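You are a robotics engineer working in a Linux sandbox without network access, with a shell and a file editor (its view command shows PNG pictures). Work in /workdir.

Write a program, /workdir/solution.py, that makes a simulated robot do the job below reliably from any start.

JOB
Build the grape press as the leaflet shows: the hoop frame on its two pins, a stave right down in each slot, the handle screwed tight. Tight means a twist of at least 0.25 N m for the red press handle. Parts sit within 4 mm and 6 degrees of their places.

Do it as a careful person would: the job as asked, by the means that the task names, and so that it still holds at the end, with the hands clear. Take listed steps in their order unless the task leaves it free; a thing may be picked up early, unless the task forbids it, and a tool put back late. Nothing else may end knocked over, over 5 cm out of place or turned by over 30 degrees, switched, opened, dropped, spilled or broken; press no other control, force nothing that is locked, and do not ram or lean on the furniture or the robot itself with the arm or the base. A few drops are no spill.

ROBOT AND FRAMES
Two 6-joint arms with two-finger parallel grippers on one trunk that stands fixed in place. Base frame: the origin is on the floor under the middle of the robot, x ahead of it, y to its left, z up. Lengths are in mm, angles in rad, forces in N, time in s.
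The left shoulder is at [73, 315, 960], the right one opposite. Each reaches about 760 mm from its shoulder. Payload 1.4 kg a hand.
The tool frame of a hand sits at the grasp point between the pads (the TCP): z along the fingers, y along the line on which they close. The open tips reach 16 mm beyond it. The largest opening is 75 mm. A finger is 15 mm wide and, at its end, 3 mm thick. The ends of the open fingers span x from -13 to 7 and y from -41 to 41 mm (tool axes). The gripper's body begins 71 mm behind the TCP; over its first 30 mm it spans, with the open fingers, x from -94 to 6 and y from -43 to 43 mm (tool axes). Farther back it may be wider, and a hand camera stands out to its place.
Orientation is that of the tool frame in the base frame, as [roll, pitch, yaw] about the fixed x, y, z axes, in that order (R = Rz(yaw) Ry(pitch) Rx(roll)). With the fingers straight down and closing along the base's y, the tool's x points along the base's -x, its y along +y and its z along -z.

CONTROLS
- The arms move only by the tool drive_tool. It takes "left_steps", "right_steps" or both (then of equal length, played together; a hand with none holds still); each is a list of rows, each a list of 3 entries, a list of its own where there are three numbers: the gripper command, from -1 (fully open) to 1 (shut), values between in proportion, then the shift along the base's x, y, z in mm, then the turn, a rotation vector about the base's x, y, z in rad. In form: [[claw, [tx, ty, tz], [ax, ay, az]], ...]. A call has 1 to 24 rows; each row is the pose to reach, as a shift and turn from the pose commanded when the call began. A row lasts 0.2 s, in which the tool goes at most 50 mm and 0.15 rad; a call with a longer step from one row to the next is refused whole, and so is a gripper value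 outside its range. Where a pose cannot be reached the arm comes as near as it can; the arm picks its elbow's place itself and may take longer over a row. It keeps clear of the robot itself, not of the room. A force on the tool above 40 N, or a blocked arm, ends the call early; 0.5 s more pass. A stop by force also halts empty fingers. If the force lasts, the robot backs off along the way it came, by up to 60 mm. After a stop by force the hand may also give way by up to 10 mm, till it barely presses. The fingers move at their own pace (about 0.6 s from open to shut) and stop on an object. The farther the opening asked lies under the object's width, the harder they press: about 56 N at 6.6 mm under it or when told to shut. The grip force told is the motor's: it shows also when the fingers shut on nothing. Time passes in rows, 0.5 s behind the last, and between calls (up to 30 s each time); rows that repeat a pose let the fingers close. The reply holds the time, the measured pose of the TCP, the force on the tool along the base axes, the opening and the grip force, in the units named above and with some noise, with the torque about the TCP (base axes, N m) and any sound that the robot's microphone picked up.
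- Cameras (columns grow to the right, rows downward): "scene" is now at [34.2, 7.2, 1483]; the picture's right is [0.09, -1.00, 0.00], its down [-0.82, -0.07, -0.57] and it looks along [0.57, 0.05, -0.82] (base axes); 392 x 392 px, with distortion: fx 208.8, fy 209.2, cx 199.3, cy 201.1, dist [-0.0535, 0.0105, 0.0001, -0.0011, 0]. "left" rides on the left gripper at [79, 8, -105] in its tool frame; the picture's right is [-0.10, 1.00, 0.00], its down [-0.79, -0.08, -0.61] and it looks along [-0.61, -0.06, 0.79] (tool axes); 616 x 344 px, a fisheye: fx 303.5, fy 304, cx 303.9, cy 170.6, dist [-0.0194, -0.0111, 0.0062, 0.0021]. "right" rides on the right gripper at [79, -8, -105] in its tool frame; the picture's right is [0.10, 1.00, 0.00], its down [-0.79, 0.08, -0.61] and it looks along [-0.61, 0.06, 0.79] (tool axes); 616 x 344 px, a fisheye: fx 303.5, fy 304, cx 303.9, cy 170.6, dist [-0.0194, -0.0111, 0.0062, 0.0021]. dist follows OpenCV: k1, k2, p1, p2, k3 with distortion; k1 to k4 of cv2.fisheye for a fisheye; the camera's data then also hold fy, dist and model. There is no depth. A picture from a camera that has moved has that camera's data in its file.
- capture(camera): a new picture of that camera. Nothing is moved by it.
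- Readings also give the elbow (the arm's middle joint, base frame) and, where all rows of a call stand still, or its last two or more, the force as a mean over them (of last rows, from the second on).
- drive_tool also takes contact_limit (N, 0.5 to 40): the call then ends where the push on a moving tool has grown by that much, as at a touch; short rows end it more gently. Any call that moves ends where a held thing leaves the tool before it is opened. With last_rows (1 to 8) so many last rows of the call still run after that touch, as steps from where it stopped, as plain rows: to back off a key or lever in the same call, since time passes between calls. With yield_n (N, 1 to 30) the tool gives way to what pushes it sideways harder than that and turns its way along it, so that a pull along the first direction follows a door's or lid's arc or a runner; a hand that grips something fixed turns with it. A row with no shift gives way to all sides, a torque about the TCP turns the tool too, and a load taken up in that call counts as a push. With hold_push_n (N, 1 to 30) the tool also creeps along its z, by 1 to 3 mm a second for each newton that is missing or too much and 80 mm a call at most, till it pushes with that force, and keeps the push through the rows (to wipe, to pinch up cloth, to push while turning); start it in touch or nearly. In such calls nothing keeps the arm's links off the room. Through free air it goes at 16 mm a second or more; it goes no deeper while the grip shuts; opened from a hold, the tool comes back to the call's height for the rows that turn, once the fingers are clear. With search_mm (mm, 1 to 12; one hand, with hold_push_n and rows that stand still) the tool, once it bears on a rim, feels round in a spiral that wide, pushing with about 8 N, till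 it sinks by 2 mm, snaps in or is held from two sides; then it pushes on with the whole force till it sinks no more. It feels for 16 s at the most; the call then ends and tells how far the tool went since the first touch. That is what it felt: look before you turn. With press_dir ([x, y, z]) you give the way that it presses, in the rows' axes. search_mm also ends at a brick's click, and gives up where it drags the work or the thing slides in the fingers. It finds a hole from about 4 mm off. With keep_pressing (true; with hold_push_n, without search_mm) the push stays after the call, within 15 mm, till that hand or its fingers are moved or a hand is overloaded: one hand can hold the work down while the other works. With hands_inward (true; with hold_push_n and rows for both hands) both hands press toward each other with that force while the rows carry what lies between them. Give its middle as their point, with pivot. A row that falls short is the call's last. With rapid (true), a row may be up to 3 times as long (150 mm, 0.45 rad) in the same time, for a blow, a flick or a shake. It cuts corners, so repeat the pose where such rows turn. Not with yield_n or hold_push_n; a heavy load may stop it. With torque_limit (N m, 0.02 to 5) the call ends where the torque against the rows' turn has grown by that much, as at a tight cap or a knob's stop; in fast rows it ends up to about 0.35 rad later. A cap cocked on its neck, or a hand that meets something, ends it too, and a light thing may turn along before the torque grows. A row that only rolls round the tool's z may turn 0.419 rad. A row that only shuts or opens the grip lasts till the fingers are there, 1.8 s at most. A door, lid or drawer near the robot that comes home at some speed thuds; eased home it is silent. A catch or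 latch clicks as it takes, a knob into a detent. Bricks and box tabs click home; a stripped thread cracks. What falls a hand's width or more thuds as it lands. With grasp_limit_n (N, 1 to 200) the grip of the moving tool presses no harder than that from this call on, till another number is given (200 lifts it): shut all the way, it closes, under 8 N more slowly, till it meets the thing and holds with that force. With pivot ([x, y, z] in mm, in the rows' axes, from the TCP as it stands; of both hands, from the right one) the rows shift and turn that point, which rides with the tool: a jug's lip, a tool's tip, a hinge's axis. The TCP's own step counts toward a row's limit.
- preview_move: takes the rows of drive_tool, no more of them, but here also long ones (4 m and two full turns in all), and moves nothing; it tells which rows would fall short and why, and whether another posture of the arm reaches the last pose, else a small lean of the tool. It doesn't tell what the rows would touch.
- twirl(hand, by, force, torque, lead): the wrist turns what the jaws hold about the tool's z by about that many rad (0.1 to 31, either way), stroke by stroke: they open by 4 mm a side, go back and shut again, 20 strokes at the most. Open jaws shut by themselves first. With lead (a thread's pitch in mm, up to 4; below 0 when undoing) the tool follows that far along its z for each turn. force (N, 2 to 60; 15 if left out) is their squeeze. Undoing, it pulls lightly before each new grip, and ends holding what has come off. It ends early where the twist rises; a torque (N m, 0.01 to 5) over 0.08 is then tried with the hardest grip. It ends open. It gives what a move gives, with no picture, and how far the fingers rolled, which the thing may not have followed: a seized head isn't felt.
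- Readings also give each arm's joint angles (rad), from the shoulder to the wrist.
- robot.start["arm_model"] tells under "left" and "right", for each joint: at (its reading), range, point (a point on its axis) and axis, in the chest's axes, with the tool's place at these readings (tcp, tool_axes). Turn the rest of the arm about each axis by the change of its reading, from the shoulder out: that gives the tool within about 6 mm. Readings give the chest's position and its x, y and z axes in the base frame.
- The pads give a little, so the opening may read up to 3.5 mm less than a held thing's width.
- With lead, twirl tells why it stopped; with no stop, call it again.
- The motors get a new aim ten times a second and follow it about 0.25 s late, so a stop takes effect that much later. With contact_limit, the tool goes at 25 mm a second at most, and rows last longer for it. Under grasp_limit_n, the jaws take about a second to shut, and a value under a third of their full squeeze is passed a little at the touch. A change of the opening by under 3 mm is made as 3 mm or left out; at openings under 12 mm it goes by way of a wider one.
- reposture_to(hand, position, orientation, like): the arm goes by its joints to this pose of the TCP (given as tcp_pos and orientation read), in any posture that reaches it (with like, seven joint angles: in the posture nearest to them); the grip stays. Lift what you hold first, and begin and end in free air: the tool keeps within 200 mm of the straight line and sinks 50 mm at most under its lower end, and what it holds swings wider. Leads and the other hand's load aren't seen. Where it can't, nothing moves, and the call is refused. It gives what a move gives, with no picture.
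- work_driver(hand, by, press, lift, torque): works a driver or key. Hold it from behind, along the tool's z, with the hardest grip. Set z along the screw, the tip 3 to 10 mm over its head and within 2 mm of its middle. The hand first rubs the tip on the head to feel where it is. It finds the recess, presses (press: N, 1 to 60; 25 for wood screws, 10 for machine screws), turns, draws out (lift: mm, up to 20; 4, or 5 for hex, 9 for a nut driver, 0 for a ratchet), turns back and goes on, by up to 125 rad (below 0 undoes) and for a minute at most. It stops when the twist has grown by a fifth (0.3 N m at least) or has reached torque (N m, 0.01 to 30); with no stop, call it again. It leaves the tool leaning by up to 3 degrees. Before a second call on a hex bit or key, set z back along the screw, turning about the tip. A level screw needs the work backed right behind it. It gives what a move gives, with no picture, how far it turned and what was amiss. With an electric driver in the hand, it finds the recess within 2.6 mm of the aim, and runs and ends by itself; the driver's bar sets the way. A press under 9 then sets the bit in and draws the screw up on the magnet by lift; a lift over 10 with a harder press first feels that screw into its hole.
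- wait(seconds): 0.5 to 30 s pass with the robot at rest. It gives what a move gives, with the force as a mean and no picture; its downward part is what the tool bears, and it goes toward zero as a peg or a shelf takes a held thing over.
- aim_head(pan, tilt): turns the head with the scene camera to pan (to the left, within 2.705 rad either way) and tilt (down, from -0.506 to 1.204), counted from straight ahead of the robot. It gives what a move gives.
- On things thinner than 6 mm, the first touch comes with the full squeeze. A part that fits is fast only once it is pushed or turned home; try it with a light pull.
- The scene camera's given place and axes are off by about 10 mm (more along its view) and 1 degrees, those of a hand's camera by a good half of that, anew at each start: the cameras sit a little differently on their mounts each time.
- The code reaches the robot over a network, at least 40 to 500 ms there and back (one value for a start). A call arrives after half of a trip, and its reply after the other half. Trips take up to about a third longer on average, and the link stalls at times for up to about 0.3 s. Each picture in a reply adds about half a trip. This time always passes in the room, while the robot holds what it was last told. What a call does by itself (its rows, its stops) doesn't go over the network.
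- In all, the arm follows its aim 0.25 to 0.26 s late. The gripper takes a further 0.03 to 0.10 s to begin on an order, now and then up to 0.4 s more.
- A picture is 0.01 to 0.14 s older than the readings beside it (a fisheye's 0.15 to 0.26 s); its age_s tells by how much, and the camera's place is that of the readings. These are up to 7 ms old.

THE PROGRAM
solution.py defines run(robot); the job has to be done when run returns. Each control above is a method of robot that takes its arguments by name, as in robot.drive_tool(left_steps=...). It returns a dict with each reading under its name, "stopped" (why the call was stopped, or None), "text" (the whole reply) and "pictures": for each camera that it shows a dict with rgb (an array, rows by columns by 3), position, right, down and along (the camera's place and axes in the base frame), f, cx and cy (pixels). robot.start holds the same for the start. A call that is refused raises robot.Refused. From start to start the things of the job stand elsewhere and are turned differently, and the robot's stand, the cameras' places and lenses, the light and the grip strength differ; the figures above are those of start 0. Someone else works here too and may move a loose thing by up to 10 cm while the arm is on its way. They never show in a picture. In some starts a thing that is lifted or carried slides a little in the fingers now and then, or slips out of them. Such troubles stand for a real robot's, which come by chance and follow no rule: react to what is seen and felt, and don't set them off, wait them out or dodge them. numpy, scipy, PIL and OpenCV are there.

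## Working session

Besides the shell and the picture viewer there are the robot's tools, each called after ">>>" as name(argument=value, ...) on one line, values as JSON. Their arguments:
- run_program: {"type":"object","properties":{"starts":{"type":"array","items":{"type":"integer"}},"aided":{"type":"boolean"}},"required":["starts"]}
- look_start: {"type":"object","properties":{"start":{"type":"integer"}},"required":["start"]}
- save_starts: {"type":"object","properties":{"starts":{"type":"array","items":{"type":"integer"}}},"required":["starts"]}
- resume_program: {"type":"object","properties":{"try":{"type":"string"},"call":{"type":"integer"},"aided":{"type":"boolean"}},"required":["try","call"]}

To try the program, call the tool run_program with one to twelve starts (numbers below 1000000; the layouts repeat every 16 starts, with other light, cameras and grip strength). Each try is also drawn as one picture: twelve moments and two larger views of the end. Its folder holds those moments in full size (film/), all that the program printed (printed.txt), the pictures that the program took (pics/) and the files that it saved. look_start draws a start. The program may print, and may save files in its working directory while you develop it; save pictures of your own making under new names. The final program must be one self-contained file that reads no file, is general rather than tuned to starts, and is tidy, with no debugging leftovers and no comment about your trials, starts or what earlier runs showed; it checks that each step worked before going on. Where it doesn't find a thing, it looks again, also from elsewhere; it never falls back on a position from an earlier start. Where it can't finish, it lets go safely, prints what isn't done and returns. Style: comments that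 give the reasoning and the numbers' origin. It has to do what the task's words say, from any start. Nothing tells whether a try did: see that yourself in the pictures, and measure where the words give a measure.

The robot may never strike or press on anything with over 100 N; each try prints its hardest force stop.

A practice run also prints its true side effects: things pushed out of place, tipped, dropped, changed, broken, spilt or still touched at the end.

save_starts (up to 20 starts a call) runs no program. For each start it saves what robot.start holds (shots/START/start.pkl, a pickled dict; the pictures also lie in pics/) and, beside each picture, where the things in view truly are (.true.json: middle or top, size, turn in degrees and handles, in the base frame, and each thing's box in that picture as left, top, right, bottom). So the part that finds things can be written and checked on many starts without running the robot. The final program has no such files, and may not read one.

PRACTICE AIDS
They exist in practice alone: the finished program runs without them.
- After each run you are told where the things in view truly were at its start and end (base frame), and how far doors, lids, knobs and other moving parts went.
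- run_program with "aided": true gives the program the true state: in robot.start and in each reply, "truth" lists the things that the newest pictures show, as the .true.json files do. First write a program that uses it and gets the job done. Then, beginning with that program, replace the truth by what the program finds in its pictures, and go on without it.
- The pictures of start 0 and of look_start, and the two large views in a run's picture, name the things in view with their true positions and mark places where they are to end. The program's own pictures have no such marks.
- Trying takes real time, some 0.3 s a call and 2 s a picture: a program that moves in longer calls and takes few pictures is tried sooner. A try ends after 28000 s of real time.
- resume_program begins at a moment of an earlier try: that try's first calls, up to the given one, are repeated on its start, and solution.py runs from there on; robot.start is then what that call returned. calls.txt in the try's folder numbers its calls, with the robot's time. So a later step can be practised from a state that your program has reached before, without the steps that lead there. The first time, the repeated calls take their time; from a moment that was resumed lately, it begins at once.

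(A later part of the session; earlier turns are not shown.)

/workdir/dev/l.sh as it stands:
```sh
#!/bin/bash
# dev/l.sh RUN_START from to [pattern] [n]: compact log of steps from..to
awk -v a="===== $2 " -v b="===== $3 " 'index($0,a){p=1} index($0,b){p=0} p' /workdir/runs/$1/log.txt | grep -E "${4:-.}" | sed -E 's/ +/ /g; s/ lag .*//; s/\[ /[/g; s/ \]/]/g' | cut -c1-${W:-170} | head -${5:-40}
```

>>> resume_program(try="037_start105", call=263, aided=true)

```text
start 105: the program ran to its end; ended at 1224 s after 478 calls; force stops 0; side effects: press stave1 is still touched; picture: runs/039_start105/film.png
truly, at the start (base frame, mm): grape press base middle [410.0, -409.0, 830.0], turned -135.0 degrees; steel strainer middle [376.0, -653.0, 751.0], turned 42.0 degrees; round pressing board middle [282.0, -785.0, 755.0], turned 148.0 degrees; pressing block middle [253.0, -551.0, 749.0], turned 120.0 degrees; pressing block middle [122.0, -516.0, 749.0], turned 8.0 degrees; pressing block middle [253.0, -324.0, 749.0], turned -141.0 degrees; brass thrust collar middle [183.0, -636.0, 751.0], turned -36.0 degrees; slotted hoop frame middle [642.0, -267.0, 782.0], turned -152.0 degrees; oak stave middle [588.0, -17.0, 802.0], turned -132.0 degrees; oak stave middle [560.0, -48.0, 802.0], turned -132.0 degrees; oak stave middle [532.0, -80.0, 802.0], turned -132.0 degrees; oak stave middle [504.0, -111.0, 802.0], turned -132.0 degrees; oak stave middle [476.0, -142.0, 802.0], turned -132.0 degrees; oak stave middle [448.0, -173.0, 802.0], turned -132.0 degrees; oak stave middle [627.0, -52.0, 802.0], turned -132.0 degrees; oak stave middle [599.0, -83.0, 802.0], turned -132.0 degrees
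truly, at the end (base frame, mm): grape press base middle [410.0, -409.0, 830.0], turned -135.0 degrees; round pressing board middle [418.0, -417.0, 811.0], turned -167.0 degrees; pressing block middle [419.0, -417.0, 871.0], turned 46.0 degrees; brass thrust collar middle [183.0, -636.0, 751.0], turned -36.0 degrees; slotted hoop frame middle [418.0, -417.0, 816.0], turned 45.0 degrees; oak stave middle [590.0, -16.0, 802.0], turned -131.0 degrees; oak stave middle [563.0, -48.0, 835.0], turned -132.0 degrees; oak stave middle [533.0, -79.0, 802.0], turned -132.0 degrees; oak stave middle [505.0, -110.0, 802.0], turned -132.0 degrees; oak stave middle [477.0, -141.0, 802.0], turned -132.0 degrees; oak stave middle [449.0, -172.0, 802.0], turned -132.0 degrees; oak stave middle [628.0, -51.0, 802.0], turned -132.0 degrees; oak stave middle [600.0, -83.0, 802.0], turned -132.0 degrees; oak stave middle [572.0, -114.0, 802.0], turned -132.0 degrees; oak stave middle [543.0, -145.0, 802.0], turned -132.0 degrees; oak stave middle [515.0, -176.0, 802.0], turned -132.0 degrees
stave 1: the stave does not go in
stave 1: the stave does not go in
stave 1: the stave does not go in
stave 1: the stave does not go in
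stave 1: the stave does not go in
stave 1: the stave does not go in
.enter(grip, place, 26.0)
    ~~~~~~~~~~^^^^^^^^^^^^^^^^^^^
  File "solution.py", line 1714, in enter
    raise Setback(f'the {part.kind} does not go in')
<run_path>.Setback: the stave does not go in
```

```bash
cd /workdir; W=130 dev/l.sh 039_start105 9 15 'grip stave|look.*left|foot|-26\.|MISFIT|PRINT|watcher|SHORT' 90 | cut -d' ' -f4-
```

```text
grip stave right hold [0. 0. 0. 98. 10. 20.] tilt 37 turns 0 0 0.0s
slide [-0. -0. -26.] short [-1.3 -0.4 -1.5] F [-0.8, 1.3, 0.7]
watcher None
foot r/t/z [-0.9 0.6 9.4] mid [-1.8 1.3 8.9] TRUE mid [-2.2 2.4 3.] tilt 1
slide [-0. -0. -26.] short [-7.4 2.7 -21.1] F [-2.5, 0.8, 11.5]
watcher None
foot r/t/z [2.3 4.2 15.6] mid [1.1 3.3 15.] TRUE mid [-0.1 4.6 9.] tilt 1
foot r/t/z [-0.7 2.9 14.5] mid [-1. 2.4 14.] TRUE mid [-0.8 3.8 8.] tilt 1
foot r/t/z [-1.7 2.9 13.7] mid [-2.1 2.2 13.2] TRUE mid [-2.2 3.8 7.] tilt 1
slide [-0. -0. -26.] short [-8.6 3.9 -21.] F [-1.4, 1.2, 10.1]
watcher None
foot r/t/z [1.4 5.7 17.1] mid [0.5 4.5 16.6] TRUE mid [-0.1 6. 11.] tilt 1
foot r/t/z [-1.4 4.4 17.] mid [-1.8 3.5 16.5] TRUE mid [-2.2 5.3 10.] tilt 1
foot r/t/z [-0.4 3.8 11.2] mid [-1. 3.7 10.7] TRUE mid [-0.8 5.3 5.] tilt 1
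slide [-0. -0. -26.] short [-7.3 2.5 -21.4] F [-2.0, 1.4, 11.5]
watcher None
foot r/t/z [0.6 5.2 17.] mid [-0.3 4.1 16.5] TRUE mid [-0.8 5.3 10.] tilt 1
foot r/t/z [-1.2 4.6 18.5] mid [-1.6 3.5 18.] TRUE mid [-0.8 5.3 12.] tilt 1
foot r/t/z [-0.9 6.6 19.6] mid [-1.1 5.3 19.1] TRUE mid [-1.5 7.4 13.] tilt 1
slide [-0. -0. -26.] short [-6.5 3. -21.1] F [-1.4, 1.8, 12.2]
watcher None
foot r/t/z [0. 6.2 18.] mid [-0.6 4.9 17.5] TRUE mid [-1.5 6. 12.] tilt 1
foot r/t/z [-0. 5.1 16.6] mid [-0.4 3.9 16.1] TRUE mid [-0.1 6. 10.] tilt 1
foot r/t/z [-0.6 3.4 11.2] mid [-1.4 3.4 10.7] TRUE mid [-1.5 4.6 5.] tilt 1
slide [-0. -0. -26.] short [-8.4 5. -21.1] F [-3.3, 1.1, 10.1]
PRINT stave 1: the stave does not go in
foot r/t/z [1.6 5.4 66.1] mid [0.5 5. 65.6] TRUE mid [-0.1 6. 59.] tilt 1
watcher far 359 across 0.80 elev 34
look 83 left hand:0.93/96(0.2,0.2) rack:0.77/1085(11.7,1.2) stav:0.73/139(3.3,0.3)
look 85 left hand:0.96/96(0.1,0.1) rack:0.76/1081(0.6,0.1) stav:0.92/137(1.1,0.2)
look 87 left hand:0.97/96(0.0,0.1) rack:0.77/1080(0.3,0.1) stav:0.91/138(0.6,0.1)
slide [-0. -0. -26.] short [-0.7 -1.6 -15.9] F [-0.9, -0.6, 8.0]
look 88 left hand:0.96/96(0.0,0.1) rack:0.78/1069(0.2,0.0) stav:0.92/129(0.2,0.1)
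look 90 left hand:0.97/96(0.0,0.0) rack:0.76/1108(0.1,0.0) stav:0.65>>0.73/137(2.0,1.0)
look 92 left hand:0.95/96(0.0,0.0) rack:0.75/1108(0.1,0.0) stav:0.72/137(0.5,0.2)
slide [-0. -0. -26.] short [-1.2 -1.4 -14.6] F [-0.3, -0.8, 8.1]
look 93 left hand:0.96/96(0.0,0.0) rack:0.77/1072(0.1,0.0) stav:0.90/128(0.5,0.2)
look 95 left hand:0.94/96(0.0,0.0) rack:0.77/1090(0.0,0.0) stav:0.70>>0.77/138(1.7,1.3)
look 97 left hand:0.97/96(0.0,0.0) rack:0.76/1111(0.0,0.0) stav:0.64/137(0.4,0.2)
look 99 left hand:0.97/96(0.0,0.0) rack:0.77/1092(0.0,0.0) stav:0.94/136(0.6,0.2)
slide [-0. -0. -26.] short [-2.6 -1.1 -15.5] F [-1.3, -0.7, 8.4]
look 100 left hand:0.95/96(0.0,0.0) rack:0.76/1104(0.0,0.0) stav:0.67>>0.74/136(2.8,1.0)
look 102 left hand:0.96/96(0.0,0.0) rack:0.78/1109(0.0,0.0) stav:0.88/137(1.0,0.4)
look 104 left hand:0.97/96(0.0,0.0) rack:0.78/1081(0.0,0.0) stav:0.94/137(0.2,0.1)
look 106 left hand:0.97/96(0.0,0.0) rack:0.77/1100(0.0,0.0) stav:0.92/137(0.3,0.1)
slide [-0. -0. -26.] short [-6.3 -3.5 -14.9] F [-2.3, -1.2, 4.8]
look 107 left hand:0.96/96(0.0,0.0) rack:0.77/1078(0.0,0.0) stav:0.76>>0.89/110(3.3,0.7)
look 109 left hand:0.97/96(0.0,0.0) rack:0.77/1108(0.0,0.0) stav:0.75>>0.96/137(3.2,0.9)
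look 111 left hand:0.97/96(0.0,0.0) rack:0.77/1080(0.0,0.0) stav:0.94/139(0.2,0.2)
look 113 left hand:0.97/96(0.0,0.0) rack:0.77/1091(0.0,0.0) stav:0.95/137(0.1,0.1)
slide [-0. -0. -26.] short [-6.6 -3.1 -15.1] F [-0.9, 0.3, 7.9]
look 114 left hand:0.96/96(0.0,0.0) rack:0.77/1078(0.0,0.0) stav:0.78/101(0.4,0.1)
PRINT stave 1: the stave does not go in
watcher far 360 across 0.80 elev 35
look 117 left hand:0.94/96(0.0,0.0) rack:0.78/1118(0.4,0.1) stav:0.79/137(0.3,0.1)
look 119 left hand:0.95/96(0.0,0.0) rack:0.78/1117(0.1,0.0) stav:0.82/137(0.5,0.1)
slide [-0. -0. -26.] short [-10.7 -4.8 -15.9] F [0.9, 0.1, 5.3]
look 120 left hand:0.93/96(0.0,0.0) rack:0.78/1084(0.1,0.0) stav:0.82/74(0.7,0.1)
look 122 left hand:0.95/96(0.0,0.0) rack:0.78/1116(0.0,0.0) stav:0.77/137(0.6,0.1)
look 124 left hand:0.94/96(0.0,0.0) rack:0.77/1116(0.0,0.0) stav:0.80/137(0.1,0.0)
look 126 left hand:0.93/96(0.0,0.0) rack:0.76/1116(0.0,0.0) stav:0.74/137(0.1,0.0)
slide [-0. -0. -26.] short [-9.3 -4.5 -15.4] F [-0.8, -0.3, 7.1]
look 127 left hand:0.94/96(0.0,0.0) rack:0.78/1081(0.0,0.0) stav:0.76/84(0.4,0.0)
look 129 left hand:0.94/96(0.0,0.0) rack:0.78/1110(0.0,0.0) stav:0.74/137(0.5,0.1)
look 131 left hand:0.94/96(0.0,0.0) rack:0.77/1115(0.0,0.0) stav:0.74/137(0.1,0.0)
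look 133 left hand:0.94/96(0.0,0.0) rack:0.77/1116(0.0,0.0) stav:0.75/137(0.1,0.0)
slide [-0. -0. -26.] short [-2.5 -1.6 -15.4] F [-1.7, -0.6, 9.5]
look 134 left hand:0.93/96(0.0,0.0) rack:0.76/1108(0.0,0.0) stav:0.70/128(0.4,0.0)
look 136 left hand:0.92/96(0.0,0.0) rack:0.76/1103(0.0,0.0) stav:0.96/137(0.6,0.1)
slide [-0. -0. -26.] short [-10.1 -6.2 -15.6] F [0.3, 0.0, 5.9]
look 137 left hand:0.95/96(0.0,0.0) rack:0.77/1081(0.0,0.0) stav:0.77/69(0.5,0.0)
look 139 left hand:0.94/96(0.0,0.0) rack:0.77/1118(0.0,0.0) stav:0.80/137(0.8,0.1)
look 141 left hand:0.94/96(0.0,0.0) rack:0.78/1107(0.0,0.0) stav:0.66/137(0.1,0.0)
look 143 left hand:0.94/96(0.0,0.0) rack:0.77/1109(0.0,0.0) stav:0.71/137(0.2,0.0)
slide [-0. -0. -26.] short [-3.2 -0.9 -14.9] F [-2.6, -1.1, 6.4]
look 144 left hand:0.94/96(0.0,0.0) rack:0.76/1098(0.0,0.0) stav:0.49>>0.69/138(3.6,1.4)
PRINT stave 1: the stave does not go in
watcher far 358 across 0.79 elev 35
look 147 left hand:0.95/96(0.0,0.0) rack:0.76/1105(0.3,0.1) stav:0.82>>0.89/137(4.0,1.4)
look 149 left hand:0.94/96(0.0,0.0) rack:0.76/1090(0.0,0.0) stav:0.95/137(0.3,0.1)
look 151 left hand:0.95/96(0.0,0.0) rack:0.76/1119(0.0,0.0) stav:0.89/137(0.1,0.1)
slide [-0. -0. -26.] short [-0.9 -1.4 -14.2] F [-2.0, -2.5, 7.5]
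look 152 left hand:0.92/96(0.0,0.0) rack:0.78/1077(0.1,0.0) stav:0.91/116(0.3,0.1)
look 154 left hand:0.95/96(0.0,0.0) rack:0.76/1118(0.0,0.0) stav:0.84/137(0.2,0.1)
look 156 left hand:0.95/96(0.0,0.0) rack:0.77/1102(0.0,0.0) stav:0.66/137(0.3,0.1)
look 158 left hand:0.94/96(0.0,0.0) rack:0.76/1120(0.0,0.0) stav:0.71/137(0.4,0.1)
slide [-0. -0. -26.] short [-11.1 -5.5 -15.7] F [0.6, -0.6, 6.1]
look 159 left hand:0.94/96(0.0,0.0) rack:0.77/1083(0.0,0.0) stav:0.91/67(0.5,0.1)
look 161 left hand:0.94/96(0.0,0.0) rack:0.76/1110(0.0,0.0) stav:0.94/136(0.7,0.1)
slide [-0. -0. -26.] short [-8. -4.2 -15.6] F [-1.1, 0.1, 6.1]
```

```bash
cd /workdir; grep "settle right" runs/037_start105/log.txt | sed -E 's/ +/ /g; s/\[ /[/g; s/ \]/]/g; s/settle right//' | awk 'NR%3==0' | head -20 | cut -c1-140; echo; grep -E "settle right|look" runs/039_start105/log.txt | sed -E 's/ +/ /g; s/\[ /[/g; s/ \]/]/g; s/settle right//' | head -12 | cut -c1-140;  grep "settle left" runs/037_start104/log.txt | sed -E 's/ +/ /g; s/\[ /[/g; s/ \]/]/g; s/settle left//' | awk 'NR%9==0' | head -8 | cut -c1-140
```

```text
 68.0 c17  1 at [324.9 -674.9 931.9] miss [-0.3 0. -1.2] [-0.2 -3.6 -3.3] lag [-1.7 -4.2 11.8 -9.6 2.2 -1.9]
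 89.9 c25  2 at [186. -487. 945.9] miss [0.3 -0.6 -0.3] [0.8 -2.9 -1.5] lag [-1.6 2.4 0.3 -2.4 2.6 -0.2]
 107.5 c33  1 at [476.1 -534.7 971.3] miss [-0.2 0.7 -0.3] [1.1 -2.2 1.3] lag [0.6 -3.6 6.7 -4.9 2.1 0.1]
 126.6 c41  1 at [439.7 -375.2 979.4] miss [-0.7 -0. -0.7] [-1.4 -1.1 2.8] lag [0.2 -4.2 8.9 -5.8 -0.2 2.9]
 151.4 c50  1 at [395.7 -648.2 819.6] miss [-2.6 1.2 -0.2] [2.9 3.7 -4.] lag [-1.8 -5. 10. -0.6 -2.1 -1.9]
 168.4 c60  2 at [429.9 -409. 953.7] miss [-0.5 -0.2 1.] [-0.1 -4.8 -2.6] lag [-1.1 -5.2 1.9 -1.5 -0.4 -0.5]
 191.9 c72  1 at [301.4 -779.9 794.2] miss [0.7 -0.4 2.1] [-1.4 -1.6 -1.2] lag [0.6 -1.3 -6. 5.4 0.3 -2.]
 211.6 c84  1 at [429.5 -409.3 964.8] miss [-0.3 -0. 1.5] [-2.6 -1.8 -0.3] lag [0.7 -3.5 -1.3 2.3 -2.1 -0.4]
 232.9 c95  1 at [264.9 -322.7 783.8] miss [-0.2 0.4 0.3] [3.5 -0.2 -0.3] lag [-0.9 -2.1 0.2 2.2 3.6 0.2]
 250.3 c105  1 at [434.3 -414.2 956.6] miss [-2.9 0.7 -2.3] [-0. 9.2 -2.2] lag [0.7 -2.9 13.7 -2.2 -2.8 -2.7]
 277.4 c119  1 at [288.6 -597.1 820.] miss [-3.6 2. -3.1] [11.8 -3.1 2.1] lag [-8.9 0. 14.5 -7.4 10.2 8.9]
 300.8 c133  2 at [432.4 -408.9 951.7] miss [-3.1 1.7 -0.6] [11.9 -7.2 2.7] lag [-5.7 -16.6 25.7 -12.7 13.9 5.8]
 326.1 c148  4 at [432.1 -408.1 954.] miss [-2.7 1. -3.] [10.7 -2.3 2.2] lag [-4.2 -9.9 25.9 -15.2 11.8 5.2]
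 358.0 c165  4 at [136.6 -516.8 788.] miss [-2.5 1.5 -3.9] [17.5 6. -3.1] lag [-8.5 22.3 -4.2 1.1 -0. 5.3]
 378.6 c177  2 at [436.2 -413.1 954.8] miss [-3.1 1.6 -2.4] [3.6 12.6 -0.6] lag [1.9 -0.7 10.8 2.8 -0.2 -2.5]
 410.1 c195  4 at [600.1 -224.9 848.1] miss [-2.6 0. 2.2] [-2. 2.7 0.8] lag [1. -11. 11.6 3. -1.5 -0.1]
 443.8 c212  4 at [347.5 -522.4 851.4] miss [-4.4 1.5 -4.1] [16. -0.7 -4.1] lag [-12.1 -1.1 18. -9.9 13.5 3.1]
 469.5 c228  4 at [268.3 -629.1 851.7] miss [-1.3 -1.3 -2.1] [7.1 1.7 5.4] lag [-6.3 11.8 -10. 11.1 6.4 11.9]
 501.4 c245  4 at [367.5 -425.6 1014.5] miss [-2.8 0.6 -4.5] [11.5 -6.1 1.7] lag [-6.9 -15.8 29.8 -20.7 14.4 4.6]
 546.2 c265  2 at [595.7 -15.8 913.8] miss [-2.8 2.2 1.2] [2.6 2.6 4.] lag [3.8 -8.3 9.8 -0.2 3.4 -2.3]

 544.9 c265  2 at [567.8 -47.6 912.7] miss [-2.1 2.6 2.7] [5.9 -1. -0.5] lag [4.2 -9.9 8.2 -2.8 2.1 -7.]
 544.9 c266 look 65 right stav:0.73/84(0.5,2.3)
 548.7 c268  2 at [571.3 -42.7 895.9] miss [-6.7 -1.6 -9.5] [-9.8 27. -3.9] lag [2.5 1.8 23.6 1.8 -1.4 -6.9]
 548.7 c269 look 66 right stav:0.72>>0.81/90(3.9,2.7)
 556.5 c273  4 at [569.4 -43.9 891.8] miss [-4. -1. -1.5] [-2.4 8.1 2.8] lag [0.9 -9.2 18.5 -0.7 2.1 1.]
 561.0 c277 look 67 right stav:0.87/104(1.2,0.9)
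 570.0 c279  2 at [385.3 -457.6 984.3] miss [-3.2 -0.6 -0.4] [5.3 -15.2 0.3] lag [-12.3 -19.8 22.8 -15.8 15.9 4.8]
 570.0 c280 look 68 right stav:0.85/110(0.6,0.4)
 577.8 c284  4 at [384.2 -458.1 989.4] miss [-2.1 -0.3 -5.5] [12.1 3.5 2.5] lag [-9.9 0.4 17.5 -10.9 14.8 4.8]
 582.0 c288 look 69 right stav:0.87/109(0.8,0.4)
 589.8 c292  4 at [384.3 -458.6 989.4] miss [-2.1 0.2 -5.5] [11.8 4.9 -0.1] lag [-7.2 0.9 16.4 -8.3 11.2 0.7]
 589.8 c293 look 70 right stav:0.88/108(0.3,0.2)
 401.6 c183  1 at [511.2 343.6 847.3] miss [2. 0.6 2.6] [-0.5 -10.2 0.6] lag [1.5 -4.1 -3.3 -3. -1.7 -0.8]
 486.4 c226  1 at [403.4 53.7 940.7] miss [-0.8 0.8 -0.4] [2.7 0.2 -1.2] lag [-0.2 -5.3 10.9 -4.5 1.4 -0.6]
 551.2 c262  1 at [446.8 -34.9 979.8] miss [-0.4 0. 0.6] [-2.5 1.7 0.9] lag [-0. -2.2 2.5 -2.3 -2.2 3.2]
 648.1 c307  1 at [401.2 441.9 884.2] miss [0.6 -0.2 1.6] [1.4 -3.6 4.7] lag [-2.1 -4.4 -0.1 -0.7 4.1 5.3]
 808.6 c388  1 at [499.8 -5.4 980.8] miss [-0.2 -0.1 1.8] [-0.7 -2. -1.7] lag [-0.2 -2. -2.7 2.6 -0.4 -1.5]
 949.4 c452  1 at [460.7 99.6 931.8] miss [-0.2 0.3 -1.1] [4.6 -1.1 1.5] lag [-1.4 -0.2 4. -3.1 5.5 0.4]
1013.7 c485  1 at [414. 354.8 887.] miss [0.9 -0.5 -0.1] [-3.2 -0. 3.3] lag [0.2 4.1 -5.7 3.1 -3.6 3.5]
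1083.7 c521  1 at [444. 101. 984.] miss [1.2 -1.2 -1.1] [-0.1 0.3 -0.] lag [-1.8 6.1 -4.7 -2.4 0.2 2.1]
```

```bash
cd /workdir; ls; wc -l src/*.py; ls runs | tail -30
```

```text
dev
old
pics
runs
shots
solution.py
src
start0
   181 src/a_geom.py
   450 src/b_vision.py
   197 src/c_parts.py
   203 src/d_arm.py
   347 src/e_world.py
   149 src/f_plan.py
   442 src/g_hands.py
   329 src/h_job.py
  2298 total
035_start53
035_start54
035_start56
035_start57
035_start58
035_start60
035_start65
035_start75
036_start80
036_start81
036_start83
036_start84
036_start85
036_start89
036_start90
036_start91
037_start100
037_start101
037_start102
037_start104
037_start105
037_start106
037_start107
037_start108
037_start96
037_start97
037_start98
037_start99
038_start97
039_start105
```

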